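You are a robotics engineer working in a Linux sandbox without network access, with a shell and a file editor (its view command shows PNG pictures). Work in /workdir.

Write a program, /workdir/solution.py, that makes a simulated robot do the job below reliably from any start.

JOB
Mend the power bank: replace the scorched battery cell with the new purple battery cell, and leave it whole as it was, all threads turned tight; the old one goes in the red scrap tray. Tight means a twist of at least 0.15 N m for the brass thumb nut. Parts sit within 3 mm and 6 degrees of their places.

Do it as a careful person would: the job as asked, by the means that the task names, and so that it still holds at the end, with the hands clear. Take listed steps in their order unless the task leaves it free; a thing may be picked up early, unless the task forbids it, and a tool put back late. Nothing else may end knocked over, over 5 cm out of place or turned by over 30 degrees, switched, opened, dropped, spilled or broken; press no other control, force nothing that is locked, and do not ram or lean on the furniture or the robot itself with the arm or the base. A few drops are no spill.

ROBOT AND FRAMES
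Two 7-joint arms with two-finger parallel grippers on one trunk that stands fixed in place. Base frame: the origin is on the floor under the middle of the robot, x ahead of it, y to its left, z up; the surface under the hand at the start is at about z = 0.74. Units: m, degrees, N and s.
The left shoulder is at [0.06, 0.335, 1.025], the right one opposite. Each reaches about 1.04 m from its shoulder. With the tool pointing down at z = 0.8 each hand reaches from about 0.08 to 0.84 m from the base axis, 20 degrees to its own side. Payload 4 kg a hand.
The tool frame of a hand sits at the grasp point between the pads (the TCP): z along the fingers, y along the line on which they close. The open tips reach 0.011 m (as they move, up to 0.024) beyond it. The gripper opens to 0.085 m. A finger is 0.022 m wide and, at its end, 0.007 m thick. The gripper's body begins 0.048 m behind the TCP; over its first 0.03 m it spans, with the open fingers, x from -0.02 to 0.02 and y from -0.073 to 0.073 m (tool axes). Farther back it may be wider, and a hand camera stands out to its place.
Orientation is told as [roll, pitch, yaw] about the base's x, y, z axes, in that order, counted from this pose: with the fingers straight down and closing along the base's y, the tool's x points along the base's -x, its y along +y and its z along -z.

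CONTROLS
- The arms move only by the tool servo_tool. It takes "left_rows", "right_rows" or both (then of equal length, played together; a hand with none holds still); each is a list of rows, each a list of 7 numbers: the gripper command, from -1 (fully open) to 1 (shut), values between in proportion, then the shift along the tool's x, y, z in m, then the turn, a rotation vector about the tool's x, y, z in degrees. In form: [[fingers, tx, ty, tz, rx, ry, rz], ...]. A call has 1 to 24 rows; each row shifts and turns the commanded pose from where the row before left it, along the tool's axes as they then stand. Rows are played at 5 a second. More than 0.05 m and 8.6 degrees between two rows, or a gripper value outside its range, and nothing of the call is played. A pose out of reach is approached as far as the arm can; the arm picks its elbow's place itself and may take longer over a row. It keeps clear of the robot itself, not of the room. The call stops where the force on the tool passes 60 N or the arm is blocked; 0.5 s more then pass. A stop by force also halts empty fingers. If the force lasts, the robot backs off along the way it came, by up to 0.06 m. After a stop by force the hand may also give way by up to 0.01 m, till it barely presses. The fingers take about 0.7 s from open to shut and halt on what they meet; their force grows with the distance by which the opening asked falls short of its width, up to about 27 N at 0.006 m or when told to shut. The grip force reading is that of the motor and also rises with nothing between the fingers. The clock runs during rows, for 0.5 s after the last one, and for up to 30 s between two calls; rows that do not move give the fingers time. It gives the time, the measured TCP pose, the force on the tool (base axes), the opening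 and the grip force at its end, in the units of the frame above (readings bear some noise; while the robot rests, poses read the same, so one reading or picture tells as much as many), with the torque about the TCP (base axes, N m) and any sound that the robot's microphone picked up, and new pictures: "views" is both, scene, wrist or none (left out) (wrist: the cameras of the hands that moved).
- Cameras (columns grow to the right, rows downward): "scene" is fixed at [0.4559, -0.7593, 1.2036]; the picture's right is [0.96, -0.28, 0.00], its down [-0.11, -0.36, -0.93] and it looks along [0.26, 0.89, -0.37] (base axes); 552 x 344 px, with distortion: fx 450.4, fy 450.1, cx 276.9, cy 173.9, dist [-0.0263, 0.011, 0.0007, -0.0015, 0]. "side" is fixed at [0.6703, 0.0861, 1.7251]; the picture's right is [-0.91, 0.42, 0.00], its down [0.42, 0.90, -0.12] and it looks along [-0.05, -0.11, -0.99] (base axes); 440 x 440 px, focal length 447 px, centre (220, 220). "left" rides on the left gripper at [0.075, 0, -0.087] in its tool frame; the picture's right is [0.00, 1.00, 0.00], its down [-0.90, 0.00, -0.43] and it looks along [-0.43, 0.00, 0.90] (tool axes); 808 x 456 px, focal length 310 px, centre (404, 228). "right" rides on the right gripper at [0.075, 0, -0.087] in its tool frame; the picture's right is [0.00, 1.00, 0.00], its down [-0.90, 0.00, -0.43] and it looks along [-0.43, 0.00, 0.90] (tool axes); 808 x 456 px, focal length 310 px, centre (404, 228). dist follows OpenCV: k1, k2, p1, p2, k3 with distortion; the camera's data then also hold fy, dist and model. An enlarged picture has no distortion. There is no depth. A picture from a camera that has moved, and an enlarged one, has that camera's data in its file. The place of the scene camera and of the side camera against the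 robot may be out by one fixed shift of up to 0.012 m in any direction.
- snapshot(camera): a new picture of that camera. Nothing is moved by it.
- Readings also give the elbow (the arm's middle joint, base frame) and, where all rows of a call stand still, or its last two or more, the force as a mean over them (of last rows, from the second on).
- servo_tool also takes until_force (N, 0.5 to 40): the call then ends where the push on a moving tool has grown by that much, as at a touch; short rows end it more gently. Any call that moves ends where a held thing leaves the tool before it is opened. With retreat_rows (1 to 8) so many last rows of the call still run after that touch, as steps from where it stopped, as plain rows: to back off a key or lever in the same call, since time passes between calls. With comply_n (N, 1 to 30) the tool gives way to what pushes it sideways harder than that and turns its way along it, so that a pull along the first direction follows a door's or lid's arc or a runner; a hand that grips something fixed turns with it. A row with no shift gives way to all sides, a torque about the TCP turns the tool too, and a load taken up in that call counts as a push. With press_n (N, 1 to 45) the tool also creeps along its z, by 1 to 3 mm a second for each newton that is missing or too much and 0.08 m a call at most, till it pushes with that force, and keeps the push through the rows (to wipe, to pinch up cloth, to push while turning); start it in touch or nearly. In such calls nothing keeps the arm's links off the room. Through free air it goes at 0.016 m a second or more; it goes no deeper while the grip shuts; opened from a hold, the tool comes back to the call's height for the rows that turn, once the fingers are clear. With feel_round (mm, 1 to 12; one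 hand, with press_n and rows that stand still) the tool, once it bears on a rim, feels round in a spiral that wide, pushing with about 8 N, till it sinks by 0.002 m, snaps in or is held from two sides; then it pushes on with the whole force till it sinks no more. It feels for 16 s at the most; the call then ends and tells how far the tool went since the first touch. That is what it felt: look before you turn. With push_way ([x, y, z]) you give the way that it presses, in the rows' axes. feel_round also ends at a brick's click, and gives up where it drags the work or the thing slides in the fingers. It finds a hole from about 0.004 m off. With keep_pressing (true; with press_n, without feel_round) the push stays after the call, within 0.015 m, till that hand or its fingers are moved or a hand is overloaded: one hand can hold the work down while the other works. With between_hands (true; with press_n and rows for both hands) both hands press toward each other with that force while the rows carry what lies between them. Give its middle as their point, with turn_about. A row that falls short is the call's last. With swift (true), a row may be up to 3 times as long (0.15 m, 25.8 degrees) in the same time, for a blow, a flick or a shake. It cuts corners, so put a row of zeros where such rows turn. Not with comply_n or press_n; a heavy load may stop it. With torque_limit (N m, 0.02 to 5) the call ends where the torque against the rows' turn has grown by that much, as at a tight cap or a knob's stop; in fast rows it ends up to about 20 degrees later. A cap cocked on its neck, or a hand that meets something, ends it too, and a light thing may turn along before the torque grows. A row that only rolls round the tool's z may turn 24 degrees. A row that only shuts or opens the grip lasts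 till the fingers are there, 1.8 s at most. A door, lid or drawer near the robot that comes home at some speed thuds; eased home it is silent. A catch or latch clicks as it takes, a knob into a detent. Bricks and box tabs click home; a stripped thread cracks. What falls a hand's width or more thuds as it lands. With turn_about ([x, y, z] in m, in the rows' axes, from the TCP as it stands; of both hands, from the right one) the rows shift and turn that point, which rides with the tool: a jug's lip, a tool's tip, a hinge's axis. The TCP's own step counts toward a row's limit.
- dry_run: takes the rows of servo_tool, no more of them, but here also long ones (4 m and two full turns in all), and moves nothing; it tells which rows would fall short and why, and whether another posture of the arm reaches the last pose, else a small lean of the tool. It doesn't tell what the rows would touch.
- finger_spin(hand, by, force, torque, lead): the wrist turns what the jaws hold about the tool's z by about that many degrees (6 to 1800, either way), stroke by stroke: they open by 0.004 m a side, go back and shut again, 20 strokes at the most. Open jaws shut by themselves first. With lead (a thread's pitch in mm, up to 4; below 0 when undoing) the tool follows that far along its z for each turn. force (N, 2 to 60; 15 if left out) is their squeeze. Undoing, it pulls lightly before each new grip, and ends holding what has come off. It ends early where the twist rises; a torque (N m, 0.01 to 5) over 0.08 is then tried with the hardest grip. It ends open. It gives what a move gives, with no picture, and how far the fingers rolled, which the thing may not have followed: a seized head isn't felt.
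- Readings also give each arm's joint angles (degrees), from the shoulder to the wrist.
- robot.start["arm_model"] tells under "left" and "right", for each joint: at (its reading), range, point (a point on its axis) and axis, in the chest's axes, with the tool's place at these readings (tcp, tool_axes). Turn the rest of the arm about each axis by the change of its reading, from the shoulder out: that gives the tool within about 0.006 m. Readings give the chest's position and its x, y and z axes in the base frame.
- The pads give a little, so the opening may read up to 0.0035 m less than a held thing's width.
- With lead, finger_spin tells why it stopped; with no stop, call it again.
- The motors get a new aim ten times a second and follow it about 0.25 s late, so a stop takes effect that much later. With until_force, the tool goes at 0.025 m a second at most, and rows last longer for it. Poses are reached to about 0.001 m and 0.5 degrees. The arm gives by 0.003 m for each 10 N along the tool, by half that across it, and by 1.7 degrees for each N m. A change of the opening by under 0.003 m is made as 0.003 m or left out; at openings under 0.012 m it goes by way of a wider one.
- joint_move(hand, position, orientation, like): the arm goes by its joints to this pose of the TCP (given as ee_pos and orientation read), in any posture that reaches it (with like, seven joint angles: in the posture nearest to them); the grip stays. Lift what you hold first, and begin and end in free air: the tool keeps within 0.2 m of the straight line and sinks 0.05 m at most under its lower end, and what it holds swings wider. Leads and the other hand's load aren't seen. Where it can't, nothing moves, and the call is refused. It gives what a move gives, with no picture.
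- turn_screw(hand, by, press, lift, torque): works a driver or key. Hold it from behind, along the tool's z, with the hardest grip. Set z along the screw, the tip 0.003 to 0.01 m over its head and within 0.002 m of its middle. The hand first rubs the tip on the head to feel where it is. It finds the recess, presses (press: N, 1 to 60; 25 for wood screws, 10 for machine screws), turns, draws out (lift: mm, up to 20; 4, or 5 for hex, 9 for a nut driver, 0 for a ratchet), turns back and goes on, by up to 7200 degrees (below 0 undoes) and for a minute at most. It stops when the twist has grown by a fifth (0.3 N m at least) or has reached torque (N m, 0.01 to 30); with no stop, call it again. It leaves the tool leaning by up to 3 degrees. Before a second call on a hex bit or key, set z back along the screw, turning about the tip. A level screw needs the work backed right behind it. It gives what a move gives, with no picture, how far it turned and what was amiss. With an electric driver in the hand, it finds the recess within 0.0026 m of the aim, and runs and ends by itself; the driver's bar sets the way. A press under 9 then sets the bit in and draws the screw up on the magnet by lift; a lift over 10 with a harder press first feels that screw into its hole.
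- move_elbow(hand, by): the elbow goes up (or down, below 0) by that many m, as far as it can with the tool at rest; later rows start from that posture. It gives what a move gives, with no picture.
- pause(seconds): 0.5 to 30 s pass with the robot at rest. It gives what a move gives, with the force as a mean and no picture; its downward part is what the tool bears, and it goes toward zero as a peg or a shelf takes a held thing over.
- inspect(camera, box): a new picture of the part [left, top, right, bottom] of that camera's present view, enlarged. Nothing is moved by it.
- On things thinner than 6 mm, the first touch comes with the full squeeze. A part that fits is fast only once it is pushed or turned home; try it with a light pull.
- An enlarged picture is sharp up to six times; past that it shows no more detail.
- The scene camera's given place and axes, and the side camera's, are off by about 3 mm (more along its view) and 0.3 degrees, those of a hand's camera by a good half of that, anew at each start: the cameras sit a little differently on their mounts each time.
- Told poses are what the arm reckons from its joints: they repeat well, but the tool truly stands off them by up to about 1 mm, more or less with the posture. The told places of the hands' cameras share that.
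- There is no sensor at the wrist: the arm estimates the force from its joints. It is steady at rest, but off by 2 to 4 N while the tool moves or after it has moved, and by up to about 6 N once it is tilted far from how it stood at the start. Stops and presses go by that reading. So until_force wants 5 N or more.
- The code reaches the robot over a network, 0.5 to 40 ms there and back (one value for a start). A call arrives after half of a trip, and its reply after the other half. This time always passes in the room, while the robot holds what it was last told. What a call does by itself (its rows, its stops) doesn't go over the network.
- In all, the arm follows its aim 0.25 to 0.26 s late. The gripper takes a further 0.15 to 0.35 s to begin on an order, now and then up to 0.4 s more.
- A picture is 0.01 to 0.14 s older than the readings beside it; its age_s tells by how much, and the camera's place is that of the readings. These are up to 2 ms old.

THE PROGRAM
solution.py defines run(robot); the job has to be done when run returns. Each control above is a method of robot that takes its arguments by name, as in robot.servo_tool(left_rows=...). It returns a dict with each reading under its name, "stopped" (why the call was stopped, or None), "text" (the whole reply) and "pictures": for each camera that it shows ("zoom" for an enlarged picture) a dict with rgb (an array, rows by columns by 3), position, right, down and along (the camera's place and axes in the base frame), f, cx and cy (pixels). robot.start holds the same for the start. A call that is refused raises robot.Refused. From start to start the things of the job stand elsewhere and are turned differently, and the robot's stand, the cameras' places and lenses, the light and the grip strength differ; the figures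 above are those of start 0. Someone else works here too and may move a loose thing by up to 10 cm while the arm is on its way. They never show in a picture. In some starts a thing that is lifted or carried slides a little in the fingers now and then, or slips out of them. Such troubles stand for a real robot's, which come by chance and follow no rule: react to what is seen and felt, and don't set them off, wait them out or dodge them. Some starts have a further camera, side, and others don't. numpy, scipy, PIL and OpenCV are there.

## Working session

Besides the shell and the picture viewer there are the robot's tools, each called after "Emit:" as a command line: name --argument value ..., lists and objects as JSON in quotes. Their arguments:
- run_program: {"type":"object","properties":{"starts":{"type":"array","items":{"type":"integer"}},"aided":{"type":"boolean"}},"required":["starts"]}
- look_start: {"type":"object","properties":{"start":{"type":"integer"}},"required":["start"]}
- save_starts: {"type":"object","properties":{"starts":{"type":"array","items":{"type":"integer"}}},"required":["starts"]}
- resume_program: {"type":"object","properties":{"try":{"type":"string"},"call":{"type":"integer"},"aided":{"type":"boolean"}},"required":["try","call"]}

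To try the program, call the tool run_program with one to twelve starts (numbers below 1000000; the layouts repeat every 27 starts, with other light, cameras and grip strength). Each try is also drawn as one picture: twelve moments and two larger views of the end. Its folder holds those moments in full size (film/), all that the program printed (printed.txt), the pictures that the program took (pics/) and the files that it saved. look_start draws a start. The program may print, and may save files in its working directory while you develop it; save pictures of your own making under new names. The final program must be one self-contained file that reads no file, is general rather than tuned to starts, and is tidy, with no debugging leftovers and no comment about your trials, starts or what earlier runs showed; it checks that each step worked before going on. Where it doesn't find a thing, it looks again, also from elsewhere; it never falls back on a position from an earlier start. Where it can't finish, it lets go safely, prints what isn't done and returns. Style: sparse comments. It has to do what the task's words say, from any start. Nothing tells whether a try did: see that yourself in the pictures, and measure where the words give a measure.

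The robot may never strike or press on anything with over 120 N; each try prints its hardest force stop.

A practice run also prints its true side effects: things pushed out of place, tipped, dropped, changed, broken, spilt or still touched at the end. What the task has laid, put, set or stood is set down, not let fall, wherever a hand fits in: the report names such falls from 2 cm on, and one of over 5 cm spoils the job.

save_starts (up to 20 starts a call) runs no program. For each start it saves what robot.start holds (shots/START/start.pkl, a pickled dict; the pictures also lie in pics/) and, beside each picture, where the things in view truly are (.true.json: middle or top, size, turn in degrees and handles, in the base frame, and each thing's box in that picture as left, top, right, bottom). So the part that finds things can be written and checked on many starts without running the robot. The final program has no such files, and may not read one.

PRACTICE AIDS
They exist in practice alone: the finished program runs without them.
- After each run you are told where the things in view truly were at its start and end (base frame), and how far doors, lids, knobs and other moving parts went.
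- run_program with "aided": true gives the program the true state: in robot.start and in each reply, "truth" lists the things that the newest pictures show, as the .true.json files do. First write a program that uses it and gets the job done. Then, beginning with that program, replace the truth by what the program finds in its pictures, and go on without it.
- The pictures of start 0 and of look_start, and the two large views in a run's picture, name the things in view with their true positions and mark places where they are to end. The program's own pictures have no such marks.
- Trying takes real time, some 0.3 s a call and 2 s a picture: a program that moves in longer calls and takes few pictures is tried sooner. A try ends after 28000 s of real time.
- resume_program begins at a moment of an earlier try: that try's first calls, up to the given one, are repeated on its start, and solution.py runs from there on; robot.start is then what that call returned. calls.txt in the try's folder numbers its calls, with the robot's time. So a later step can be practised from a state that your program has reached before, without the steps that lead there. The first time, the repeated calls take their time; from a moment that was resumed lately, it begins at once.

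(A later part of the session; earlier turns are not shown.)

```bash
cd /workdir && cat src/b_shape.py src/c_parts.py src/d_view.py
```

```text
# ---------------------------------------------------------------- shapes

class Shape:
    """Edges and colours to look for, and the solid boxes that take up room."""

    def __init__(self, spacing=2.5):
        self.spacing = spacing
        self.marks = np.zeros((0, 5, 3))  # point, tangent, normals of the two faces that meet there, size of the detail
        self.solids = np.zeros((0, 2, 3))
        self.rods, self.patches = [], []

    def _add(self, points, tangents, face=(0, 0, 0), other_face=None, size=100):
        other_face = face if other_face is None else other_face
        columns = np.broadcast_arrays(points * MM, tangents, face, other_face, size * MM)
        self.marks = np.vstack([self.marks, np.stack(columns, 1)])

    def line(self, a, b, spacing=None, **details):
        a, b = np.array(a, float), np.array(b, float)
        length = np.linalg.norm(b - a)
        n = max(2, int(length / (spacing or self.spacing)))
        self._add(a + np.outer((np.arange(n) + 1) / (n + 1), b - a), (b - a) / length, **details)

    def rect(self, xs, ys, z, spacing=None):
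        size = min(np.ptp(xs), np.ptp(ys))
        for x in xs:
            self.line((x, ys[0], z), (x, ys[1], z), spacing, size=size)
        for y in ys:
            self.line((xs[0], y, z), (xs[1], y, z), min(spacing or self.spacing, 1.5), size=size)

    def ring(self, centre, radius, n=16, face=(0, 0, 0)):
        t = np.arange(n)[:, None] * 2 * np.pi / n
        out = np.cos(t) * X + np.sin(t) * Y
        self._add(centre + radius * out, np.cross(Z, out), face, size=1.6 * radius)

    def hoop(self, centre, radius, end=0):
        """A circle round a cylinder that lies along y; end tells which way its end face looks."""
        t = np.arange(28)[:, None] * np.pi / 14
        out = np.cos(t) * X + np.sin(t) * Z
        self._add(centre + radius * out, np.cos(t) * Z - np.sin(t) * X, out, end * Y if end else out, 1.2 * radius)

    def rod(self, a, b, radius, n):
        """A cylinder, whose outline depends on the eye."""
        self.rods.append((np.linspace(a, b, n) * MM, radius * MM))

    def solid(self, xs, ys, zs):
        self.solids = np.vstack([self.solids, np.sort([xs, ys, zs]).T[None] * MM])

    def box(self, xs, ys, zs, spacing=None):
        self.solid(xs, ys, zs)
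        self.rect(xs, ys, zs[1], spacing)

    def prism(self, section, ys):
        """All edges of a body along y; section lists its corners (x, z) anticlockwise."""
        corners = np.insert(np.array(section, float), 1, 0, axis=1)
        faces = np.cross(Y, np.roll(corners, -1, 0) - corners)
        for i, corner in enumerate(corners):
            self.line(corner + ys[0] * Y, corner + ys[1] * Y, face=faces[i], other_face=faces[i - 1])
            for y, end in zip(ys, (-Y, Y)):
                self.line(corner + y * Y, corners[i - 1] + y * Y, face=faces[i - 1], other_face=end)

    def cuboid(self, xs, ys, zs):
        self.solid(xs, ys, zs)
        self.prism([(xs[0], zs[0]), (xs[1], zs[0]), (xs[1], zs[1]), (xs[0], zs[1])], ys)

    def drum(self, radius, zs, n):
        """All edges of an upright cylinder."""
        t = np.arange(n)[:, None] * 2 * np.pi / n
        out = np.cos(t) * X + np.sin(t) * Y
        for z, end in zip(zs, (-Z, Z)):
            self._add(z * Z + radius * out, np.cross(Z, out), out, end)
        self.rod((zs[0] + 1) * Z, (zs[1] - 1) * Z, radius, n // 8)

    def bore(self, y, radius, zs):
        for z, end in zip(zs, (-Z, Z)):
            self.ring((0, y, z), radius, 12, face=end)

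    def patch(self, colour, xs, ys, z):
        self.patches.append((colour, np.array([(x, y, z) for x in xs for y in ys]) * MM))

    def carrying(self, other, offset):
        """This shape with another on it, of which the crosswise edges count."""
        shape, marks = copy.copy(self), other.marks[np.abs(other.marks[:, 1, 1]) < 0.3]
        marks[:, 0] += offset
        shape.marks, shape.solids = np.vstack([self.marks, marks]), np.vstack([self.solids, other.solids + offset])
        return shape

    def bounds(self):
        return self.solids[:, 0].min(0), self.solids[:, 1].max(0)

    def middle(self):
        return np.mean(self.bounds(), 0)

    def corners(self):
        return np.array(list(itertools.product(*zip(*self.bounds()))))

    def edges(self, eye, finest):
        """Points and tangents of the edges that face an eye, but for details under an angle."""
        ray = eye - self.marks[:, 0]
        shown = np.einsum("nfk,nk->nf", self.marks[:, 2:4], ray).max(1) >= 0
        shown &= self.marks[:, 4, 0] > finest * np.linalg.norm(ray, axis=1)
        points, tangents = [self.marks[shown, 0]], [self.marks[shown, 1]]
        for axis, radius in self.rods:
            t = (axis[-1] - axis[0]) / np.linalg.norm(axis[-1] - axis[0])
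            out = eye - axis[0]
            out -= (out @ t) * t
            c = min(radius / np.linalg.norm(out), 1)
            out /= np.linalg.norm(out)
            for side in (-1, 1):
                points.append(axis + radius * (c * out + side * np.sqrt(1 - c * c) * np.cross(t, out)))
                tangents.append(np.tile(t, (len(axis), 1)))
        return np.vstack(points), np.vstack(tangents)

    def hides(self, points, eye, margin):
        ray = (eye - points)[:, None]
        ray = np.where(np.abs(ray) < 1e-9, 1e-9, ray)
        t0 = (self.solids[:, 0] - margin - points[:, None]) / ray
        t1 = (self.solids[:, 1] + margin - points[:, None]) / ray
        enter, leave = np.minimum(t0, t1).max(2), np.maximum(t0, t1).min(2)
        return ((enter < leave) & (leave > 0) & (enter < 1)).any(1)

    @functools.lru_cache(200)
    def skin(self, spacing=9 * MM):
        """Points along the edges of the solids."""
        points = []
        for low, high in self.solids:
            for k in range(3):
                ticks = [(a, b) for a, b in zip(low, high)]
                ticks[k] = np.linspace(low[k], high[k], 2 + int((high[k] - low[k]) / spacing))
                points += itertools.product(*ticks)
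        return np.unique(np.array(points), axis=0)

    def gap_to(self, points):
        """Signed distance of points (own frame) from the solids."""
        gaps = np.full(points.shape[:-1], 1.0)
        for low, high in self.solids:
            d = np.maximum(low - points, points - high)
            gaps = np.minimum(gaps, np.linalg.norm(np.maximum(d, 0), axis=-1) + np.minimum(d.max(-1), 0))
        return gaps


def block(xs, ys, zs):
    shape = Shape()
    shape.solid(xs, ys, zs)
    return shape


def both(half):
    return -half, half


# ---------------------------------------------------------------- the things of the job (mm)

SLOTS, PIN_Y, STUD_Y = (-71, 0, 71), 35.5, 121
CELL_Z, CELL_RADIUS, PLATE_Z, DIVIDER_Z = 13.25, 9.3, 4, 22.75
MARK_X, MARK_Y, MARK_Z = -14.5, 13.07, 4.45
NUT_Z, NUT_HEIGHT, THREAD_LENGTH, PITCH = 39, 13, 5, 0.8


def cell_shape(colour):
    shape = Shape()
    shape.rod((0, -30, 0), (0, 29, 0), CELL_RADIUS, 26)
    shape.hoop((0, -32.8, 0), 3.42, -1)
    shape.hoop((0, -31.9, 0), 8.6, -1)
    shape.hoop((0, -24.35, 0), CELL_RADIUS)
    shape.hoop((0, 31.9, 0), 9.2, 1)
    shape.solid(both(8.9), both(31), both(2.2))
    shape.solid(both(2.2), both(31), both(8.9))
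    shape.solid(both(6.4), both(31), both(6.4))
    shape.patch(colour, (-3, 3), (-16, -2, 3, 18, 24), 5)
    if colour == "purple":
        shape.patch("red", (-2.5, 0, 2.5), (-28,), 7.8)
    return shape


def base_shape(filled):
    """The bank's base, with sound cells in the slots named."""
    shape = Shape(1.5)
    shape.box(both(20.07), both(134), (0, PLATE_Z - 0.8), 4)
    for k in (-1, 1):
        shape.box(both(16.87), (k * 105.15, k * 133.8), (0, 35.4), 2)
        shape.box(both(12.93), (k * PIN_Y - 1.9, k * PIN_Y + 1.9), (0, DIVIDER_Z))
        shape.ring((0, k * PIN_Y, 33.75), 0.88, 8)
        shape.rod((0, k * STUD_Y, 38.5), (0, k * STUD_Y, 46), 2.5, 6)
        shape.solid(both(1.7), (k * STUD_Y - 1.7, k * STUD_Y + 1.7), (0, 49))
        shape.solid(both(0.7), (k * PIN_Y - 0.7, k * PIN_Y + 0.7), (0, 33.75))
        shape.patch("dark", both(9), (k * 111, k * 128), 35.4)
    for slot in SLOTS:
        for i, j in itertools.product((-1, 1), repeat=2):
            shape.box((i * 9.33, i * 11.32), (slot + j * 19.1, slot + j * 31.33), (0, 15.6), 3)
            corner = np.array([MARK_X + i * 0.9, slot - MARK_Y + j * 0.9, MARK_Z])
            shape.line(corner, corner + 2.3 * i * X, size=1.6)
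            shape.line(corner, corner + 2.3 * j * Y, size=1.6)
        shape.rect((MARK_X - 0.9, MARK_X + 0.9), (slot + MARK_Y - 3.2, slot + MARK_Y + 3.2), MARK_Z)
        if slot in filled:
            shape.rod((0, slot - 28, CELL_Z), (0, slot + 29, CELL_Z), CELL_RADIUS + 0.1, 24)
            for y, end in ((-31.35, -1), (-24.2, 0), (31.95, 1)):
                shape.hoop((0, slot + y, CELL_Z), CELL_RADIUS + 0.1, end)
            shape.solid(both(8.8), (slot - 31, slot + 31), (0, CELL_Z + 2))
            shape.solid(both(6.4), (slot - 31, slot + 31), (0, CELL_Z + 6.4))
    return shape


def cover_shape():
    shape = Shape(4)
    shape.solid(both(20.1), both(134), (0, 35))
    shape.rect(both(12.8), (0.15, 89.6), 35.6)
    for k in (-1, 1):
        shape.line((k * 20.1, -134, 35), (k * 20.1, 134, 35), face=-k * X)  # a bevel blurs the near edge
        shape.line((-20.1, k * 134, 35), (20.1, k * 134, 35), 1.5)
        shape.ring((0, k * STUD_Y, 35), 3.25, 10)
    shape.patch("dark", (-11, -1, 11), (3, 87), 35)
    shape.patch("light", both(8), (-20, -55, -90), 35)
    return shape


def retainer_shape():
    shape = Shape(3)
    shape.box(both(12.15), both(102.5), (0, 6))
    for k in (-1, 1):
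        shape.ring((0, k * PIN_Y, 6), 2.42, 16)
    shape.patch("light", both(7), (-92, -75, -55, -20, 20, 55, 75, 92), 6)
    return shape


def board_shape():
    shape = Shape(2)
    shape.box(both(15.1), both(65), (0, 1.6))
    shape.box(both(13.05), both(12.95), (0, 6.6))
    shape.box(both(10.4), (-62.2, -47.9), (0, 5.85))
    for k in (-1, 1):
        shape.ring((0, k * PIN_Y, 1.6), 2.45, 12)
    shape.patch("green", both(9), (-42, -25, 25, 40), 1.6)
    shape.patch("yellow", both(5), (-58, -53), 5.85)
    return shape


def nut_shape():
    shape = Shape(1.6)
    corners = [12.62 * np.array([np.cos(a), np.sin(a), 0]) for a in np.arange(13) * np.pi / 6]
    for a, b in zip(corners, corners[1:]):
        shape.line(a + 13 * Z, b + 13 * Z)
        shape.line(a + 4.1 * Z, b + 4.1 * Z, 3, face=a + b)
    shape.ring((0, 0, 13), 2.74)
    shape.solid(both(11.7), both(4), (4.1, 13))
    shape.solid(both(4), both(11.7), (4.1, 13))
    shape.solid(both(8.7), both(8.7), (4.1, 13))
    shape.solid(both(5), both(5), (0, 13))
    shape.patch("yellow", both(6), both(6), 13)
    return shape


def whole_cover():
    """The whole shapes have the edges that show however a part lies."""
    shape = Shape(4)
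    shape.prism([(20, 0), (20, 35), (-20, 35), (-20, 0), (-18, 0), (-18, 33), (18, 33), (18, 0)], both(134))
    shape.solid(both(20), both(134), (33, 35))
    for k in (-1, 1):
        shape.solid((k * 18, k * 20), both(134), (0, 35))
        shape.bore(k * STUD_Y, 3.25, (33, 35))
    shape.patch("light", both(8), (-20, -55, -90, 105), 34)
    return shape


def whole_retainer():
    shape = Shape(3)
    shape.cuboid(both(12.1), both(102.5), (0, 6))
    for y in both(PIN_Y):
        shape.bore(y, 2.42, (0, 6))
    shape.patch("light", both(6), (-92, -75, -55, -20, 20, 55, 75, 92), 3)
    return shape


def whole_board():
    shape = Shape(3)
    shape.cuboid(both(15.1), both(65), (0, 1.6))
    shape.cuboid(both(13), both(13), (1.6, 6.6))
    shape.cuboid(both(10.4), (-62.2, -47.9), (1.6, 5.85))
    for y in both(PIN_Y):
        shape.bore(y, 2.45, (0, 1.6))
    shape.patch("green", both(9), (-42, -25, 25, 40, 58), 0.8)
    return shape


def whole_nut():
    shape = Shape()
    shape.solids = nut_shape().solids
    shape.drum(12.4, (4.1, 13), 40)
    shape.drum(7, (0, 4.1), 24)
    shape.bore(0, 2.74, (0, 13))
    shape.patch("brass", (-7, 0, 7), both(5), 8.5)
    return shape


def stud_shape():
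    """A stud's end as it stands out of the cover, from the cover's top."""
    shape = Shape()
    shape.rod((0, 0, 2), (0, 0, 7.5), 2.5, 10)
    shape.ring((0, 0, 10), 1.55, 16)
    shape.solid(both(1.7), both(1.7), (0, 10))
    return shape


def tray_shape():
    shape = Shape(3)
    for k in (-1, 1):
        shape.line((k * 39.5, -50, 25), (k * 39.5, 50, 25))
        shape.line((-30, k * 59.5, 25), (30, k * 59.5, 25), 2)
        shape.solid((k * 35, k * 39.5), both(59.5), (0, 25))
        shape.solid(both(39.5), (k * 55, k * 59.5), (0, 25))
    shape.patch("red", (-27, 0, 27), (-46, -15, 15, 46), 18)
    return shape


def cradle_shape():
    shape = Shape(2)
    shape.box(both(22), both(30), (0, 3))
    for i, j in itertools.product((-1, 1), repeat=2):
        shape.solid((i * 8, i * 18), (j * 18, j * 27), (0, 11))
    shape.patch("pink", (-15, 0, 15), (-12, 0, 12), 3)
    return shape


def mat_shape():
    shape = Shape(6)
    shape.box(both(125), both(260), (-5, 0))
    shape.patch("blue", both(110), np.linspace(-245, 245, 9), 0)
    return shape


def tip_reach(gap):
    """How far the fingertips stand beyond the TCP at an opening."""
    return np.sqrt(57.15 ** 2 - (gap / 2 - 4.9) ** 2) - 32.8


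@functools.lru_cache(None)
def finger_shape(gap):
    shape, inner, tip = Shape(), gap / 2, tip_reach(gap)
    for k in (-1, 1):
        shape.solid(both(11), (k * inner, k * (inner + 7)), (tip - 38, tip))
        shape.solid(both(8), (k * inner, k * (inner + 12)), (tip - 36, tip - 5))
        shape.solid(both(14), (k * inner, k * (inner + 22)), (tip - 50, tip - 36))
        shape.solid(both(20), (k * (inner / 2 + 5), k * (inner / 2 + 58)), (-85, tip - 47))
    shape.solid(both(20), both(40), (-85, -50))
    return shape


@functools.lru_cache(None)
def hand_points(gap):
    """Points on the fingers, the wrist and the camera, in the tool frame."""
    wrist, camera = block(both(40), both(40), (-250, -85)), block((50, 100), both(62), (-130, -74))
    return np.vstack([finger_shape(gap).skin(12 * MM), wrist.skin(40 * MM), camera.skin(30 * MM)])


def fingertip_shape(gap):
    """The outline of the open fingertips as the hand's camera sees it."""
    shape, tip = Shape(1), tip_reach(gap) + 0.9
    for k in (-1, 1):
        y = k * (gap / 2 + 0.5)
        shape.line((-7.4, y, tip), (6.4, y, tip))
        shape.line((-11.5, y, tip - 5), (-11.5, y, tip - 33), 2)
        shape.line((10.5, y + k * 6.4, tip - 4), (10.5, y + k * 6.4, tip - 12))
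        shape.line((9.5, y + k * 2, tip - 2.15), (9.5, y + k * 6, tip - 2.15), 0.5)
    shape.solid(both(20), both(40), (-85, -50))
    return shape


# ---------------------------------------------------------------- pictures and edge fitting

FINEST = 4.5  # pixels
COLOURS = {  # ranges of hue, saturation and value
    "blue": ((190, 228), (0.28, 1), (0.1, 1)),
    "purple": ((238, 300), (0.18, 1), (0.12, 1)),
    "red": ((-20, 14), (0.45, 1), (0.2, 1)),
    "pink": ((-40, 14), (0.12, 0.45), (0.35, 1)),
    "brown": ((14, 42), (0.3, 1), (0.1, 0.8)),
    "yellow": ((25, 75), (0.3, 1), (0.2, 1)),
    "brass": ((25, 85), (0.35, 1), (0.1, 1)),
    "green": ((100, 180), (0.12, 1), (0.1, 1)),
    "light": ((-40, 320), (0, 0.33), (0.22, 1)),
    "dark": ((-40, 320), (0, 1), (0, 0.5)),
}


class View:
    """A picture with its camera's pose, and the things known to stand in the way."""

    def __init__(self, picture, camera, blockers=()):
        self.rgb, self.camera, self.blockers = picture["rgb"], camera, list(blockers)
        self.f, self.centre = picture["f"], np.array([picture["cx"], picture["cy"]]) - 0.5
        self.size = np.array(self.rgb.shape[1::-1])
        tone = cv2.GaussianBlur(16 * np.sqrt(self.rgb.astype(np.float32) + 6), (0, 0), 0.8)
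        self.gx = cv2.Sobel(tone, -1, 1, 0, scale=1 / 8)
        self.gy = cv2.Sobel(tone, -1, 0, 1, scale=1 / 8)
        self.grain = max(0.25, float(np.median(np.linalg.norm(self.gx[::4, ::4], axis=2))))
        self.hsv = cv2.cvtColor(cv2.GaussianBlur(self.rgb.astype(np.float32) / 255, (0, 0), 1), cv2.COLOR_RGB2HSV)
        self.hsv[..., 0] -= 360 * (self.hsv[..., 0] > 320)
        self._maps = {}

    def behind(self, things):
        view = copy.copy(self)
        view.blockers = self.blockers + things
        return view

    def project(self, points):
        q = apply(inv(self.camera), points)
        return q[..., :2] / np.maximum(q[..., 2:], 1e-3) * self.f + self.centre

    def pixels(self, points):
        """Rows and columns in a map with a blank border."""
        uv = np.clip(self.project(points) + 1.5, 0, self.size + 1).astype(np.int32)
        return uv[..., 1], uv[..., 0]

    def scale(self, point):
        """Pixels to the mm at a point."""
        return self.f * MM / max(apply(inv(self.camera), point)[2], 0.03)

    def clear(self, points, others=()):
        uv = self.project(points)
        seen = ((uv > 4) & (uv < self.size - 5)).all(1)
        for shape, T in [*self.blockers, *others]:
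            seen &= ~shape.hides(apply(inv(T), points), apply(inv(T), self.camera[:3, 3]), 1.2 * MM)
        return seen

    def edges(self, shape, T, others=(), anywhere=False):
        """The shape's edge points in sight (own frame), their normals in the picture, and which run along y."""
        eye = apply(inv(T), self.camera[:3, 3])
        points, tangents = shape.edges(eye, FINEST / self.f)
        seen = ~shape.hides(points, eye, -0.25 * MM) & (anywhere or self.clear(apply(T, points), others))
        points, tangents = points[seen], tangents[seen]
        t = self.project(apply(T, points + tangents * 1e-4)) - self.project(apply(T, points))
        t /= np.linalg.norm(t, axis=1, keepdims=True) + 1e-12
        return points, np.c_[-t[:, 1], t[:, 0]], np.abs(tangents[:, 1]) > 0.72

    def mask(self, colour):
        if colour not in self._maps:
            low, high = np.array(COLOURS[colour]).T
            mask = ((self.hsv >= low) & (self.hsv <= high)).all(2)
            if colour in ("yellow", "brass"):
                mask |= self.hsv[..., 2] > np.clip(0.93 * self.hsv[..., 2].max(), 0.7, 0.9)  # glare on the brass
            self._maps[colour] = np.pad(mask, 1)
        return self._maps[colour]

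    def share(self, colour, points):
        return float(self.mask(colour)[self.pixels(points)].mean())

    def colour_match(self, shape, T, others=()):
        """The share of the shape's patches in sight that have their colours; None if none is in sight."""
        shares = []
        for colour, points in shape.patches:
            points = apply(T, points)
            seen = self.clear(points, others)
            if seen.sum() >= 0.4 * len(seen):
                shares.append(min(1, self.share(colour, points[seen]) * (1.6 if colour == "brown" else 1)))
        return float(np.mean(shares)) if shares else None

    def edge_maps(self, blur):
        """How clearly (0 to 255) an edge runs near each pixel, for eight directions."""
        if blur not in self._maps:
            xx, xy, yy = ((a * b).sum(2) for a, b in ((self.gx, self.gx), (self.gx, self.gy), (self.gy, self.gy)))
            maps = []
            for a in np.arange(8) * np.pi / 8:
                across = np.maximum((xx - yy) * np.cos(2 * a) + 2 * xy * np.sin(2 * a), 0)
                m = across ** 2 / ((xx + yy + 1e-6) * (xx + yy + (4 * self.grain) ** 2))
                m = cv2.dilate(m.astype(np.float32), np.ones((blur, blur), np.uint8))
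                maps.append(np.pad(cv2.convertScaleAbs(cv2.GaussianBlur(m, (0, 0), 0.4 * blur), alpha=255), 1))
            self._maps[blur] = np.array(maps)
        return self._maps[blur]

    def nearest_edges(self, uv, normals, reach):
        """Offsets along the normals to the best edge within reach, and whether there is one."""
        steps = np.linspace(-reach, reach, 2 * int(2 * reach) + 3)
        along = np.c_[normals[:, 1], -normals[:, 0]]
        across = sideways = 0
        for k in (-1.5, 0, 1.5):
            at = ((uv + k * along)[:, None] + steps[:, None] * normals[:, None]).astype(np.float32)
            gx, gy = (cv2.remap(g, at[..., 0], at[..., 1], cv2.INTER_CUBIC, borderMode=cv2.BORDER_REPLICATE)
                      for g in (self.gx, self.gy))
            across = across + (gx * normals[:, :1, None] + gy * normals[:, 1:, None]) / 3
            sideways = sideways + (gx * along[:, :1, None] + gy * along[:, 1:, None]) / 3
        m, sideways = np.linalg.norm(across, axis=2), np.linalg.norm(sideways, axis=2)
        mid = m[:, 1:-1]
        peak = (mid > m[:, :-2]) & (mid >= m[:, 2:]) & (mid > 2.5 * self.grain) & (mid > 2 * sideways[:, 1:-1])
        merit = peak * np.sqrt(mid) * np.exp(-0.8 * (steps[1:-1] / reach) ** 2)
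        i, best = np.arange(len(uv)), merit.argmax(1) + 1
        a, b, c = m[i, best - 1], m[i, best], m[i, best + 1]
        fraction = np.clip(0.5 * (a - c) / np.minimum(a - 2 * b + c, -1e-6), -0.5, 0.5)
        return steps[best] + fraction * (steps[1] - steps[0]), merit.max(1) > 0


def directions(normals):
    return np.round(np.arctan2(normals[:, 1], normals[:, 0]) / np.pi * 8).astype(int) % 8


def search(shape, T, view, play, swing, step, others=(), taken=(), lie=np.eye(4)):
    """The pose that matches edges and colours best, on a grid of shifts across T's z and turns about it."""
    maps = view.edge_maps(2 * int(0.5 * step * view.scale(T[:3, 3]) + 0.3) + 1)
    ticks = step * MM * np.arange(-(play // step), play // step + 1)
    grid = np.array(list(itertools.product(ticks, ticks, [0])))
    moves = (grid @ T[:3, :3].T)[:, None]
    bias = -0.04 * np.linalg.norm(grid, axis=1) / (play * MM)
    for point in taken:
        apart = np.linalg.norm(view.project(T[:3, 3] + moves[:, 0]) - view.project(point), axis=1)
        bias -= apart < 15 * view.scale(point)
    stride = np.degrees(1.3 * step * MM / np.linalg.norm(shape.marks[:, 0], axis=1).max())
    wide, best = play > 30, (-np.inf, T)
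    patches = [(colour, points[wide | view.clear(apply(T, points), others)]) for colour, points in shape.patches]
    for angle in np.linspace(-swing, swing, 2 * int(np.ceil(swing / stride)) + 1):
        turned = T @ turn(Z, angle) @ lie
        points, normals, lengthwise = view.edges(shape, turned, others, wide)
        direction = directions(normals)
        score = bias - 0.02 * abs(angle) / max(swing, 1)
        for group in map(np.flatnonzero, (lengthwise, ~lengthwise)):
            if len(group) > 3:
                group = group[::1 + len(group) // (36 if wide else 120)]
                rows, columns = view.pixels(apply(turned, points[group]) + moves)
                score = score + maps[direction[group], rows, columns].mean(1) / 255 / 2
        for colour, points in patches:
            if len(points):
                matched = view.mask(colour)[view.pixels(apply(turned, points) + moves)]
                score = score + matched.mean(1) * 0.6 / len(patches)
        if score.max() > best[0]:
            best = score.max(), T @ pose(grid[score.argmax()]) @ turn(Z, angle) @ lie
    return best[1]


def refine(shape, T, views, slack, others=()):
    """Fit the pose to the nearest edges. Returns it with the share of edge points that were met."""
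    anchor = T
    for reach in (1.6, 1.1, 0.7, 0.5, 0.5):
        matches, groups, hits = [], [], []
        for view in views:
            points, normals, lengthwise = view.edges(shape, T, others)
            if len(points):
                scale = view.scale(apply(T, points).mean(0))
                uv = view.project(apply(T, points))
                offset, found = view.nearest_edges(uv, normals, max(1.5, reach * scale))
                target = (uv * normals).sum(1) + offset
                matches.append((view, points[found], normals[found], target[found], max(0.45, 0.2 * reach * scale)))
                groups += list(lengthwise)
                hits += list(found)
        if sum(hits) < 10:
            return T, 0.0

        def misfit(P):
            return np.concatenate([((v.project(apply(P, p)) * n).sum(1) - t) / s for v, p, n, t, s in matches])

        for _ in range(4):
            r = misfit(T)
            J = np.array([(misfit(T @ twist(1e-6 * e)) - r) / 1e-6 for e in np.eye(6)]).T
            w = 0.25 / (1 + (r / 1.5) ** 2) ** 2
            away = untwist(inv(anchor) @ T)
            T = T @ twist(-np.linalg.solve((J.T * w) @ J + np.diag(slack ** -2.0), (J.T * w) @ r + away / slack ** 2))
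    groups, hits = np.array(groups), np.array(hits)
    hits[hits] = np.abs(misfit(T)) < 2.5
    return T, min(hits[group].sum() / max(group.sum(), 8) for group in (groups, ~groups))


def fit(shape, T, views, play, swing, slack, others=(), taken=()):
    """Find a shape within play (mm) and swing (degrees) of a pose. Returns its pose and a score from 0 to 1."""
    guess, step = T, np.clip(play / 10, 0.7, 4)
    while True:
        T = search(shape, T, views[0], play, swing, step, others, taken)
        if step < 1.1:
            break
        play, step = 1.6 * step, max(0.7, step / 2.5)
        swing = min(swing, np.degrees(1.3 * play * MM / np.linalg.norm(shape.marks[:, 0], axis=1).max()))
    results = []
    for start in (T,) if len(taken) or distance(T, guess) > 12 else (T, guess):
        T, met = refine(shape, start, views, slack, others)
        colours = views[0].colour_match(shape, T, others)
        results.append((T, met if colours is None else min(met, 1.5 * colours ** 2)))
    return results[-1] if results[-1][1] > results[0][1] + 0.05 else results[0]


def agreement(shape, poses, view, step):
    """How well each of many poses, all close to the first, matches a view's edges and colours (0 to 1)."""
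    def pixels(points):
        return view.pixels(points @ poses[:, :3, :3].transpose(0, 2, 1) + poses[:, None, :3, 3])

    maps = view.edge_maps(2 * int(0.5 * step * view.scale(poses[0, :3, 3]) + 0.3) + 1)
    points, normals, lengthwise = view.edges(shape, poses[0], anywhere=True)
    seen, score = view.clear(apply(poses[0], points)), np.zeros(len(poses))
    for group in map(np.flatnonzero, (lengthwise, ~lengthwise)):
        group = group[::1 + len(group) // 50]
        matched = maps[(directions(normals[group]), *pixels(points[group]))] / 255
        score += np.where(seen[group], matched, 0.3).sum(1) * 0.36 / max(len(group), 1)
    for colour, points in shape.patches:
        seen = view.clear(apply(poses[0], points))
        score += np.where(seen, view.mask(colour)[pixels(points)], 0.6).mean(1) * 0.28 / len(shape.patches)
    return score


def climb(shape, T, views):
    """Better a rough pose in all six freedoms by random steps, the longest along the first view's line of sight."""
    random, middle = np.random.default_rng(0), pose(shape.middle())
    x, y, z = np.maximum(np.ptp(shape.bounds(), axis=0) / 2, 10 * MM)
    levers = np.array([max(y, z) / 2, max(x, z) / 1.2, max(x, y)])
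    for step in (5, 5, 4, 4, 3, 3, 2, 2, 1.5, 1.5, 1, 1, 0.7):
        steps = random.normal(0, step * MM, (1200, 7)) * random.uniform(0, 1, (1200, 7))
        steps[0] = 0
        sight = unit(apply(inv(T @ middle), views[0].camera[:3, 3]))
        moves = np.tile(np.eye(4), (len(steps), 1, 1))
        moves[:, :3, 3] = steps[:, :3] + 4 * steps[:, 6:] * sight
        moves[:, :3, :3] = Rotation.from_rotvec(steps[:, 3:6] / levers).as_matrix()
        poses = T @ middle @ moves @ inv(middle)
        scores = np.mean([agreement(shape, poses, view, step) for view in views], 0)
        T = poses[scores.argmax()]
    return T, scores.max()
```

```bash
cd /workdir && cp -r src old/src_043 && cp solution.py old/solution_043.py && grep -n "open(\|truth\|imwrite\|\.save\|pickle" solution.py | grep -v "hand.open\|self.open\|def open\|taker.open\|giver.open"
```

```text
(no output)
```

Emit:
run_program --starts '[162,163,164,165,166,167,168,169,170,171,172,173]'

```text
start 162: the program ran to its end; ended at 1828 s after 375 calls; force stops 0; side effects: none; picture: runs/043_start162/film.png
truly, at the start (base frame, m): power bank cover middle [0.655, -0.04, 0.766], turned -90.0 degrees; purple battery cell middle [0.851, -0.23, 0.749], turned -125.0 degrees; brass thumb nut middle [0.655, 0.081, 0.79], turned -90.0 degrees; brass thumb nut middle [0.655, -0.161, 0.79], turned -90.0 degrees; red scrap tray inside top [0.737, 0.15, 0.749], turned -90.0 degrees; red scrap tray middle [0.737, 0.15, 0.758], turned -90.0 degrees; power bank middle [0.655, -0.04, 0.77], turned -90.0 degrees; cell cradle middle [0.725, -0.24, 0.75], turned -90.0 degrees; blue work mat middle [0.665, -0.04, 0.742], turned -90.0 degrees
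truly, at the end (base frame, m): power bank cover middle [0.66, -0.04, 0.766], turned -86.0 degrees; purple battery cell middle [0.851, -0.23, 0.749], turned -125.0 degrees; brass thumb nut middle [0.652, 0.081, 0.79], turned -86.0 degrees; brass thumb nut middle [0.668, -0.16, 0.795], turned 82.0 degrees; red scrap tray inside top [0.737, 0.15, 0.749], turned -90.0 degrees; cell cradle middle [0.725, -0.24, 0.75], turned -90.0 degrees
Setback: the nut does not come off
Setback: the nut does not come off
Setback: the nut does not come off
Setback: the nut does not come off
Setback: the nut does not come off
Setback: the nut does not come off
Setback: the nut does not come off
Setback: the nut does not come off
Stopped: too many setbacks. Not done: take a nut off; take a nut off; take the cover off; take the board off; take the retainer off; find the scorched cell; put the scorched cell in the tray; put the new cell in; put the retainer back; put the board back; put the cover back; screw a nut on tight; screw a nut on tight

start 163: the program ran to its end; ended at 1146 s after 645 calls; force stops 0; side effects: none; picture: runs/043_start163/film.png
truly, at the start (base frame, m): power bank cover middle [0.705, 0.06, 0.766], turned -90.0 degrees; purple battery cell middle [0.834, -0.025, 0.754], turned 144.0 degrees; brass thumb nut middle [0.705, 0.181, 0.79], turned -90.0 degrees; brass thumb nut middle [0.705, -0.061, 0.79], turned -90.0 degrees; red scrap tray inside top [0.725, 0.275, 0.749], turned -77.0 degrees; power bank middle [0.705, 0.06, 0.77], turned -90.0 degrees; cell cradle middle [0.775, -0.14, 0.75], turned -90.0 degrees; red scrap tray middle [0.725, 0.275, 0.758], turned -77.0 degrees; blue work mat middle [0.715, 0.06, 0.742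], turned -90.0 degrees
truly, at the end (base frame, m): power bank cover middle [0.703, 0.061, 0.766], turned -89.0 degrees; purple battery cell middle [0.703, 0.061, 0.758], turned -89.0 degrees; brass thumb nut middle [0.701, 0.182, 0.79], turned 88.0 degrees; brass thumb nut middle [0.705, -0.06, 0.79], turned -138.0 degrees; scorched battery cell middle [0.727, 0.278, 0.758], turned 132.0 degrees; red scrap tray inside top [0.725, 0.275, 0.749], turned -77.0 degrees; red scrap tray middle [0.725, 0.275, 0.758], turned -77.0 degrees
Setback: the board does not go into its place
Done: the new cell is in, the bank is shut tight and the scorched cell lies in the tray.

start 164: the program ran to its end; ended at 1045 s after 565 calls; force stops 0; side effects: none; picture: runs/043_start164/film.png
truly, at the start (base frame, m): power bank cover middle [0.605, 0.11, 0.766], turned -90.0 degrees; purple battery cell middle [0.68, 0.021, 0.754], turned 147.0 degrees; brass thumb nut middle [0.605, 0.231, 0.79], turned -90.0 degrees; brass thumb nut middle [0.605, -0.011, 0.79], turned -90.0 degrees; red scrap tray inside top [0.703, 0.202, 0.749], turned 68.0 degrees; red scrap tray middle [0.703, 0.202, 0.758], turned 68.0 degrees; power bank middle [0.605, 0.11, 0.77], turned -90.0 degrees; blue work mat middle [0.615, 0.11, 0.742], turned -90.0 degrees; cell cradle middle [0.675, -0.09, 0.75], turned -90.0 degrees
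truly, at the end (base frame, m): power bank cover middle [0.604, 0.108, 0.766], turned -90.0 degrees; purple battery cell middle [0.604, 0.109, 0.758], turned -90.0 degrees; brass thumb nut middle [0.604, 0.23, 0.79], turned 26.0 degrees; brass thumb nut middle [0.604, -0.012, 0.79], turned -153.0 degrees; scorched battery cell middle [0.701, 0.202, 0.758], turned -142.0 degrees; red scrap tray inside top [0.704, 0.202, 0.749], turned 68.0 degrees; red scrap tray middle [0.704, 0.202, 0.758], turned 68.0 degrees; power bank middle [0.604, 0.109, 0.77], turned -90.0 degrees; blue work mat middle [0.616, 0.11, 0.742], turned -90.0 degrees
Done: the new cell is in, the bank is shut tight and the scorched cell lies in the tray.

start 165: the program ran to its end; ended at 1085 s after 562 calls; force stops 0; side effects: none; picture: runs/043_start165/film.png
truly, at the start (base frame, m): power bank cover middle [0.655, 0.06, 0.766], turned -90.0 degrees; purple battery cell middle [0.649, -0.165, 0.754], turned -12.0 degrees; brass thumb nut middle [0.655, 0.181, 0.79], turned -90.0 degrees; brass thumb nut middle [0.655, -0.061, 0.79], turned -90.0 degrees; red scrap tray inside top [0.642, 0.269, 0.749], turned 179.0 degrees; red scrap tray middle [0.642, 0.269, 0.758], turned 179.0 degrees; power bank middle [0.655, 0.06, 0.77], turned -90.0 degrees; blue work mat middle [0.665, 0.06, 0.742], turned -90.0 degrees; cell cradle middle [0.725, -0.14, 0.75], turned -90.0 degrees
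truly, at the end (base frame, m): power bank cover middle [0.656, 0.059, 0.766], turned -90.0 degrees; purple battery cell middle [0.656, 0.059, 0.758], turned -90.0 degrees; brass thumb nut middle [0.657, 0.18, 0.79], turned 19.0 degrees; brass thumb nut middle [0.655, -0.062, 0.79], turned -163.0 degrees; scorched battery cell middle [0.642, 0.27, 0.758], turned 179.0 degrees; red scrap tray inside top [0.643, 0.27, 0.749], turned 179.0 degrees; red scrap tray middle [0.643, 0.27, 0.758], turned 179.0 degrees
Setback: the nut is not where it was
Done: the new cell is in, the bank is shut tight and the scorched cell lies in the tray.

start 166: the program ran to its end; ended at 1059 s after 582 calls; force stops 0; side effects: none; picture: runs/043_start166/film.png
truly, at the start (base frame, m): power bank cover middle [0.655, -0.04, 0.766], turned -90.0 degrees; purple battery cell middle [0.786, -0.152, 0.754], turned 77.0 degrees; brass thumb nut middle [0.655, 0.081, 0.79], turned -90.0 degrees; brass thumb nut middle [0.655, -0.161, 0.79], turned -90.0 degrees; red scrap tray inside top [0.737, 0.15, 0.749], turned -90.0 degrees; red scrap tray middle [0.737, 0.15, 0.758], turned -90.0 degrees; power bank middle [0.655, -0.04, 0.77], turned -90.0 degrees; cell cradle middle [0.725, -0.24, 0.75], turned -90.0 degrees; blue work mat middle [0.665, -0.04, 0.742], turned -90.0 degrees
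truly, at the end (base frame, m): power bank cover middle [0.654, -0.04, 0.766], turned -90.0 degrees; purple battery cell middle [0.655, -0.039, 0.758], turned -90.0 degrees; brass thumb nut middle [0.656, 0.082, 0.79], turned 118.0 degrees; brass thumb nut middle [0.654, -0.16, 0.79], turned -156.0 degrees; scorched battery cell middle [0.738, 0.149, 0.758], turned -90.0 degrees; red scrap tray inside top [0.737, 0.15, 0.749], turned -90.0 degrees; cell cradle middle [0.725, -0.24, 0.75], turned -90.0 degrees
Done: the new cell is in, the bank is shut tight and the scorched cell lies in the tray.

start 167: the program ran to its end; ended at 1111 s after 585 calls; force stops 0; side effects: none; picture: runs/043_start167/film.png
truly, at the start (base frame, m): power bank cover middle [0.655, 0.01, 0.766], turned -90.0 degrees; purple battery cell middle [0.653, -0.22, 0.754], turned -97.0 degrees; brass thumb nut middle [0.655, 0.131, 0.79], turned -90.0 degrees; brass thumb nut middle [0.655, -0.111, 0.79], turned -90.0 degrees; red scrap tray inside top [0.737, 0.2, 0.749], turned -90.0 degrees; red scrap tray middle [0.737, 0.2, 0.758], turned -90.0 degrees; power bank middle [0.655, 0.01, 0.77], turned -90.0 degrees; cell cradle middle [0.725, -0.19, 0.75], turned -90.0 degrees; blue work mat middle [0.665, 0.01, 0.742], turned -90.0 degrees
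truly, at the end (base frame, m): power bank cover middle [0.654, 0.009, 0.766], turned -90.0 degrees; purple battery cell middle [0.655, 0.009, 0.758], turned -90.0 degrees; brass thumb nut middle [0.654, 0.13, 0.79], turned 110.0 degrees; brass thumb nut middle [0.655, -0.112, 0.79], turned -141.0 degrees; scorched battery cell middle [0.74, 0.204, 0.758], turned -120.0 degrees; red scrap tray inside top [0.737, 0.2, 0.749], turned -90.0 degrees; cell cradle middle [0.725, -0.19, 0.75], turned -90.0 degrees; red scrap tray middle [0.737, 0.2, 0.758], turned -90.0 degrees
Setback: the retainer slipped from the fingers
Setback: the cover is not where it was
Done: the new cell is in, the bank is shut tight and the scorched cell lies in the tray.

start 168: the program ran to its end; ended at 1028 s after 588 calls; force stops 0; side effects: none; picture: runs/043_start168/film.png
truly, at the start (base frame, m): power bank cover middle [0.605, 0.06, 0.766], turned -90.0 degrees; purple battery cell middle [0.612, -0.142, 0.754], turned -92.0 degrees; brass thumb nut middle [0.605, 0.181, 0.79], turned -90.0 degrees; brass thumb nut middle [0.605, -0.061, 0.79], turned -90.0 degrees; red scrap tray inside top [0.711, 0.136, 0.749], turned 156.0 degrees; cell cradle middle [0.675, -0.14, 0.75], turned -90.0 degrees; power bank middle [0.605, 0.06, 0.77], turned -90.0 degrees; blue work mat middle [0.615, 0.06, 0.742], turned -90.0 degrees; red scrap tray middle [0.711, 0.136, 0.758], turned 156.0 degrees
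truly, at the end (base frame, m): power bank cover middle [0.604, 0.061, 0.766], turned -90.0 degrees; purple battery cell middle [0.605, 0.061, 0.758], turned -91.0 degrees; brass thumb nut middle [0.604, 0.182, 0.79], turned -68.0 degrees; brass thumb nut middle [0.605, -0.06, 0.79], turned -149.0 degrees; scorched battery cell middle [0.708, 0.136, 0.758], turned -174.0 degrees; red scrap tray inside top [0.711, 0.136, 0.749], turned 156.0 degrees; cell cradle middle [0.675, -0.14, 0.75], turned -90.0 degrees; power bank middle [0.605, 0.061, 0.77], turned -90.0 degrees; red scrap tray middle [0.711, 0.136, 0.758], turned 156.0 degrees; blue work mat middle [0.615, 0.06, 0.742], turned -90.0 degrees
truly, parts that move: brown carton right bottom flap turns from 90 (shut) to 0 (open) degrees: -0 at the start, -0 to -0 on the way, -0 at the end; brown carton back bottom flap turns from 90 (shut) to 0 (open) degrees: 0 at the start, 0 to 0 on the way, 0 at the end
Done: the new cell is in, the bank is shut tight and the scorched cell lies in the tray.

start 169: the program ran to its end; ended at 1066 s after 594 calls; force stops 0; side effects: none; picture: runs/043_start169/film.png
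truly, at the start (base frame, m): power bank cover middle [0.605, -0.04, 0.766], turned -90.0 degrees; purple battery cell middle [0.592, -0.199, 0.754], turned 7.0 degrees; brass thumb nut middle [0.605, 0.081, 0.79], turned -90.0 degrees; brass thumb nut middle [0.605, -0.161, 0.79], turned -90.0 degrees; red scrap tray inside top [0.709, 0.073, 0.749], turned -61.0 degrees; power bank middle [0.605, -0.04, 0.77], turned -90.0 degrees; cell cradle middle [0.675, -0.24, 0.75], turned -90.0 degrees; blue work mat middle [0.615, -0.04, 0.742], turned -90.0 degrees; red scrap tray middle [0.709, 0.073, 0.758], turned -61.0 degrees
truly, at the end (base frame, m): power bank cover middle [0.602, -0.041, 0.766], turned -90.0 degrees; purple battery cell middle [0.603, -0.04, 0.758], turned -90.0 degrees; brass thumb nut middle [0.603, 0.081, 0.79], turned 136.0 degrees; brass thumb nut middle [0.603, -0.161, 0.79], turned 105.0 degrees; scorched battery cell middle [0.71, 0.073, 0.758], turned -92.0 degrees; red scrap tray inside top [0.709, 0.073, 0.749], turned -61.0 degrees; cell cradle middle [0.675, -0.24, 0.75], turned -90.0 degrees
Done: the new cell is in, the bank is shut tight and the scorched cell lies in the tray.

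start 170: the program ran to its end; ended at 1020 s after 567 calls; force stops 0; side effects: none; picture: runs/043_start170/film.png
truly, at the start (base frame, m): power bank cover middle [0.555, -0.09, 0.766], turned -90.0 degrees; purple battery cell middle [0.672, -0.317, 0.754], turned -100.0 degrees; brass thumb nut middle [0.555, 0.031, 0.79], turned -90.0 degrees; brass thumb nut middle [0.555, -0.211, 0.79], turned -90.0 degrees; red scrap tray inside top [0.577, 0.117, 0.749], turned -164.0 degrees; cell cradle middle [0.625, -0.29, 0.75], turned -90.0 degrees; red scrap tray middle [0.577, 0.117, 0.758], turned -164.0 degrees; power bank middle [0.555, -0.09, 0.77], turned -90.0 degrees; blue work mat middle [0.565, -0.09, 0.742], turned -90.0 degrees
truly, at the end (base frame, m): power bank cover middle [0.554, -0.09, 0.766], turned -91.0 degrees; purple battery cell middle [0.554, -0.09, 0.758], turned -91.0 degrees; brass thumb nut middle [0.555, 0.031, 0.79], turned 119.0 degrees; brass thumb nut middle [0.552, -0.211, 0.79], turned -163.0 degrees; scorched battery cell middle [0.577, 0.116, 0.758], turned 166.0 degrees; red scrap tray inside top [0.578, 0.117, 0.749], turned -164.0 degrees; cell cradle middle [0.626, -0.29, 0.75], turned -90.0 degrees; red scrap tray middle [0.578, 0.117, 0.758], turned -164.0 degrees; power bank middle [0.554, -0.09, 0.77], turned -91.0 degrees; blue work mat middle [0.565, -0.09, 0.742], turned -90.0 degrees
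Done: the new cell is in, the bank is shut tight and the scorched cell lies in the tray.

start 171: the program ran to its end; ended at 1091 s after 594 calls; force stops 0; side effects: none; picture: runs/043_start171/film.png
truly, at the start (base frame, m): power bank cover middle [0.605, 0.11, 0.766], turned -90.0 degrees; purple battery cell middle [0.736, -0.033, 0.754], turned -86.0 degrees; brass thumb nut middle [0.605, 0.231, 0.79], turned -90.0 degrees; brass thumb nut middle [0.605, -0.011, 0.79], turned -90.0 degrees; red scrap tray inside top [0.687, 0.3, 0.749], turned -90.0 degrees; red scrap tray middle [0.687, 0.3, 0.758], turned -90.0 degrees; power bank middle [0.605, 0.11, 0.77], turned -90.0 degrees; blue work mat middle [0.615, 0.11, 0.742], turned -90.0 degrees; cell cradle middle [0.675, -0.09, 0.75], turned -90.0 degrees
truly, at the end (base frame, m): power bank cover middle [0.605, 0.11, 0.766], turned -90.0 degrees; purple battery cell middle [0.605, 0.109, 0.758], turned -90.0 degrees; brass thumb nut middle [0.605, 0.23, 0.79], turned 123.0 degrees; brass thumb nut middle [0.606, -0.012, 0.79], turned -150.0 degrees; scorched battery cell middle [0.688, 0.304, 0.758], turned -120.0 degrees; red scrap tray inside top [0.688, 0.3, 0.749], turned -90.0 degrees; red scrap tray middle [0.688, 0.3, 0.758], turned -90.0 degrees; power bank middle [0.605, 0.109, 0.77], turned -90.0 degrees; blue work mat middle [0.615, 0.11, 0.742], turned -90.0 degrees
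Setback: the fingers missed the board
Done: the new cell is in, the bank is shut tight and the scorched cell lies in the tray.

start 172: the program ran to its end; ended at 1047 s after 559 calls; force stops 0; side effects: none; picture: runs/043_start172/film.png
truly, at the start (base frame, m): power bank cover middle [0.655, -0.09, 0.766], turned -90.0 degrees; purple battery cell middle [0.761, -0.186, 0.754], turned 46.0 degrees; brass thumb nut middle [0.655, 0.031, 0.79], turned -90.0 degrees; brass thumb nut middle [0.655, -0.211, 0.79], turned -90.0 degrees; red scrap tray inside top [0.739, 0.064, 0.749], turned -78.0 degrees; power bank middle [0.655, -0.09, 0.77], turned -90.0 degrees; red scrap tray middle [0.739, 0.064, 0.758], turned -78.0 degrees; blue work mat middle [0.665, -0.09, 0.742], turned -90.0 degrees
truly, at the end (base frame, m): power bank cover middle [0.654, -0.089, 0.766], turned -89.0 degrees; purple battery cell middle [0.654, -0.089, 0.758], turned -89.0 degrees; brass thumb nut middle [0.652, 0.032, 0.79], turned 85.0 degrees; brass thumb nut middle [0.656, -0.21, 0.79], turned -154.0 degrees; scorched battery cell middle [0.739, 0.064, 0.758], turned -78.0 degrees; red scrap tray inside top [0.739, 0.064, 0.749], turned -78.0 degrees; cell cradle middle [0.725, -0.29, 0.75], turned -90.0 degrees; power bank middle [0.654, -0.089, 0.77], turned -89.0 degrees
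Done: the new cell is in, the bank is shut tight and the scorched cell lies in the tray.

start 173: the program ran to its end; ended at 1040 s after 575 calls; force stops 0; side effects: none; picture: runs/043_start173/film.png
truly, at the start (base frame, m): power bank cover middle [0.655, 0.06, 0.766], turned -90.0 degrees; purple battery cell middle [0.776, -0.154, 0.754], turned -109.0 degrees; brass thumb nut middle [0.655, 0.181, 0.79], turned -90.0 degrees; brass thumb nut middle [0.655, -0.061, 0.79], turned -90.0 degrees; red scrap tray inside top [0.759, 0.105, 0.749], turned 62.0 degrees; power bank middle [0.655, 0.06, 0.77], turned -90.0 degrees; blue work mat middle [0.665, 0.06, 0.742], turned -90.0 degrees; red scrap tray middle [0.759, 0.105, 0.758], turned 62.0 degrees; cell cradle middle [0.725, -0.14, 0.75], turned -90.0 degrees
truly, at the end (base frame, m): power bank cover middle [0.653, 0.062, 0.766], turned -89.0 degrees; purple battery cell middle [0.652, 0.063, 0.758], turned -89.0 degrees; brass thumb nut middle [0.65, 0.183, 0.79], turned 135.0 degrees; brass thumb nut middle [0.654, -0.058, 0.79], turned -138.0 degrees; scorched battery cell middle [0.76, 0.103, 0.758], turned -118.0 degrees; red scrap tray inside top [0.76, 0.105, 0.749], turned 62.0 degrees
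Setback: the bank is not where it was
Setback: the bank is not where it was
Done: the new cell is in, the bank is shut tight and the scorched cell lies in the tray.
```

```bash
cd /workdir; ls runs/043_start162 runs/043_start162/pics | head -60; sed -n 1,140p runs/043_start162/calls.txt | cut -c1-260
```

```text
runs/043_start162:
calls.txt
film
film.png
pics
printed.txt
solution.py

runs/043_start162/pics:
000_left.json
000_left.png
000_right.json
000_right.png
000_scene.json
000_scene.png
000_side.json
000_side.png
006_zoom.json
006_zoom.png
010_zoom.json
010_zoom.png
014_left.json
014_left.png
018_right.json
018_right.png
022_left.json
022_left.png
023_zoom.json
023_zoom.png
027_right.json
027_right.png
030_right.json
030_right.png
032_right.json
032_right.png
033_zoom.json
033_zoom.png
036_right.json
036_right.png
038_right.json
038_right.png
039_zoom.json
039_zoom.png
045_left.json
045_left.png
055_zoom.json
055_zoom.png
109_right.json
109_right.png
112_right.json
112_right.png
113_zoom.json
113_zoom.png
123_left.json
123_left.png
131_zoom.json
131_zoom.png
158_right.json
158_right.png
160_right.json
1 7.7 s joint_move
2 15.1 s joint_move
3 17.8 s servo_tool
4 17.8 s inspect
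5 20.8 s servo_tool
6 23.4 s servo_tool
7 23.4 s inspect
8 26.2 s servo_tool
9 29.9 s servo_tool
10 30.0 s snapshot
11 36.9 s servo_tool
12 39.8 s servo_tool
13 39.9 s snapshot
14 62.7 s servo_tool
15 66.0 s servo_tool
16 66.1 s snapshot
17 66.3 s inspect
18 69.8 s servo_tool
19 73.3 s servo_tool
20 73.3 s snapshot
21 79.1 s servo_tool
22 79.1 s snapshot
23 83.5 s servo_tool
24 83.5 s snapshot
25 83.7 s inspect
26 86.9 s servo_tool
27 86.9 s snapshot
28 91.0 s servo_tool
29 91.0 s snapshot
30 91.2 s inspect
31 96.1 s servo_tool
32 98.4 s servo_tool
33 102.6 s servo_tool
34 102.6 s snapshot
35 104.0 s servo_tool
36 104.9 s servo_tool
37 106.6 s servo_tool
38 108.7 s servo_tool
39 110.4 s servo_tool
40 111.9 s servo_tool
41 114.6 s servo_tool
42 114.7 s inspect
43 115.9 s servo_tool
44 116.9 s servo_tool
45 117.8 s servo_tool
46 118.8 s servo_tool
47 121.1 s servo_tool
48 122.2 s servo_tool
49 125.5 s servo_tool
50 126.6 s servo_tool
51 131.8 s servo_tool
52 132.9 s servo_tool
53 137.9 s servo_tool
54 139.0 s servo_tool
55 144.0 s servo_tool
56 145.2 s servo_tool
57 150.2 s servo_tool
58 151.5 s servo_tool
59 156.6 s servo_tool
60 157.9 s servo_tool
61 162.9 s servo_tool
62 163.9 s servo_tool
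63 169.0 s servo_tool
64 170.2 s servo_tool
65 175.1 s servo_tool
66 176.3 s servo_tool
67 181.2 s servo_tool
68 182.3 s servo_tool
69 187.2 s servo_tool
70 188.2 s servo_tool
71 193.2 s servo_tool
72 194.3 s servo_tool
73 199.3 s servo_tool
74 200.4 s servo_tool
75 202.7 s servo_tool
76 204.1 s servo_tool
77 266.7 s finger_spin
78 330.0 s finger_spin
79 331.1 s servo_tool
80 332.4 s servo_tool
81 333.8 s servo_tool
82 337.2 s servo_tool
83 342.6 s servo_tool
84 343.8 s servo_tool
85 345.4 s servo_tool
86 345.4 s snapshot
87 348.8 s servo_tool
88 348.8 s snapshot
89 352.0 s inspect
90 358.0 s servo_tool
91 359.8 s servo_tool
92 361.9 s servo_tool
93 363.8 s servo_tool
94 365.2 s servo_tool
95 365.9 s servo_tool
96 368.6 s servo_tool
97 372.0 s servo_tool
98 372.1 s snapshot
99 373.4 s servo_tool
100 374.4 s servo_tool
101 375.3 s servo_tool
102 376.2 s servo_tool
103 378.4 s servo_tool
104 380.0 s servo_tool
105 383.3 s servo_tool
106 383.4 s inspect
107 384.7 s servo_tool
108 386.4 s servo_tool
109 387.3 s servo_tool
110 388.2 s servo_tool
111 390.6 s servo_tool
112 391.9 s servo_tool
113 394.9 s servo_tool
114 396.1 s servo_tool
115 401.7 s servo_tool
116 403.6 s servo_tool
117 406.2 s servo_tool
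118 407.4 s servo_tool
119 408.1 s servo_tool
120 409.2 s servo_tool
121 477.6 s finger_spin
122 559.8 s finger_spin
123 560.9 s servo_tool
124 562.2 s servo_tool
125 563.6 s servo_tool
126 567.0 s servo_tool
127 568.7 s servo_tool
128 570.2 s servo_tool
129 570.3 s snapshot
130 573.7 s servo_tool
131 573.7 s snapshot
132 577.2 s inspect
133 583.2 s servo_tool
134 584.9 s servo_tool
135 587.0 s servo_tool
136 588.9 s servo_tool
137 590.3 s servo_tool
138 591.0 s servo_tool
139 593.6 s servo_tool
140 597.9 s servo_tool
```

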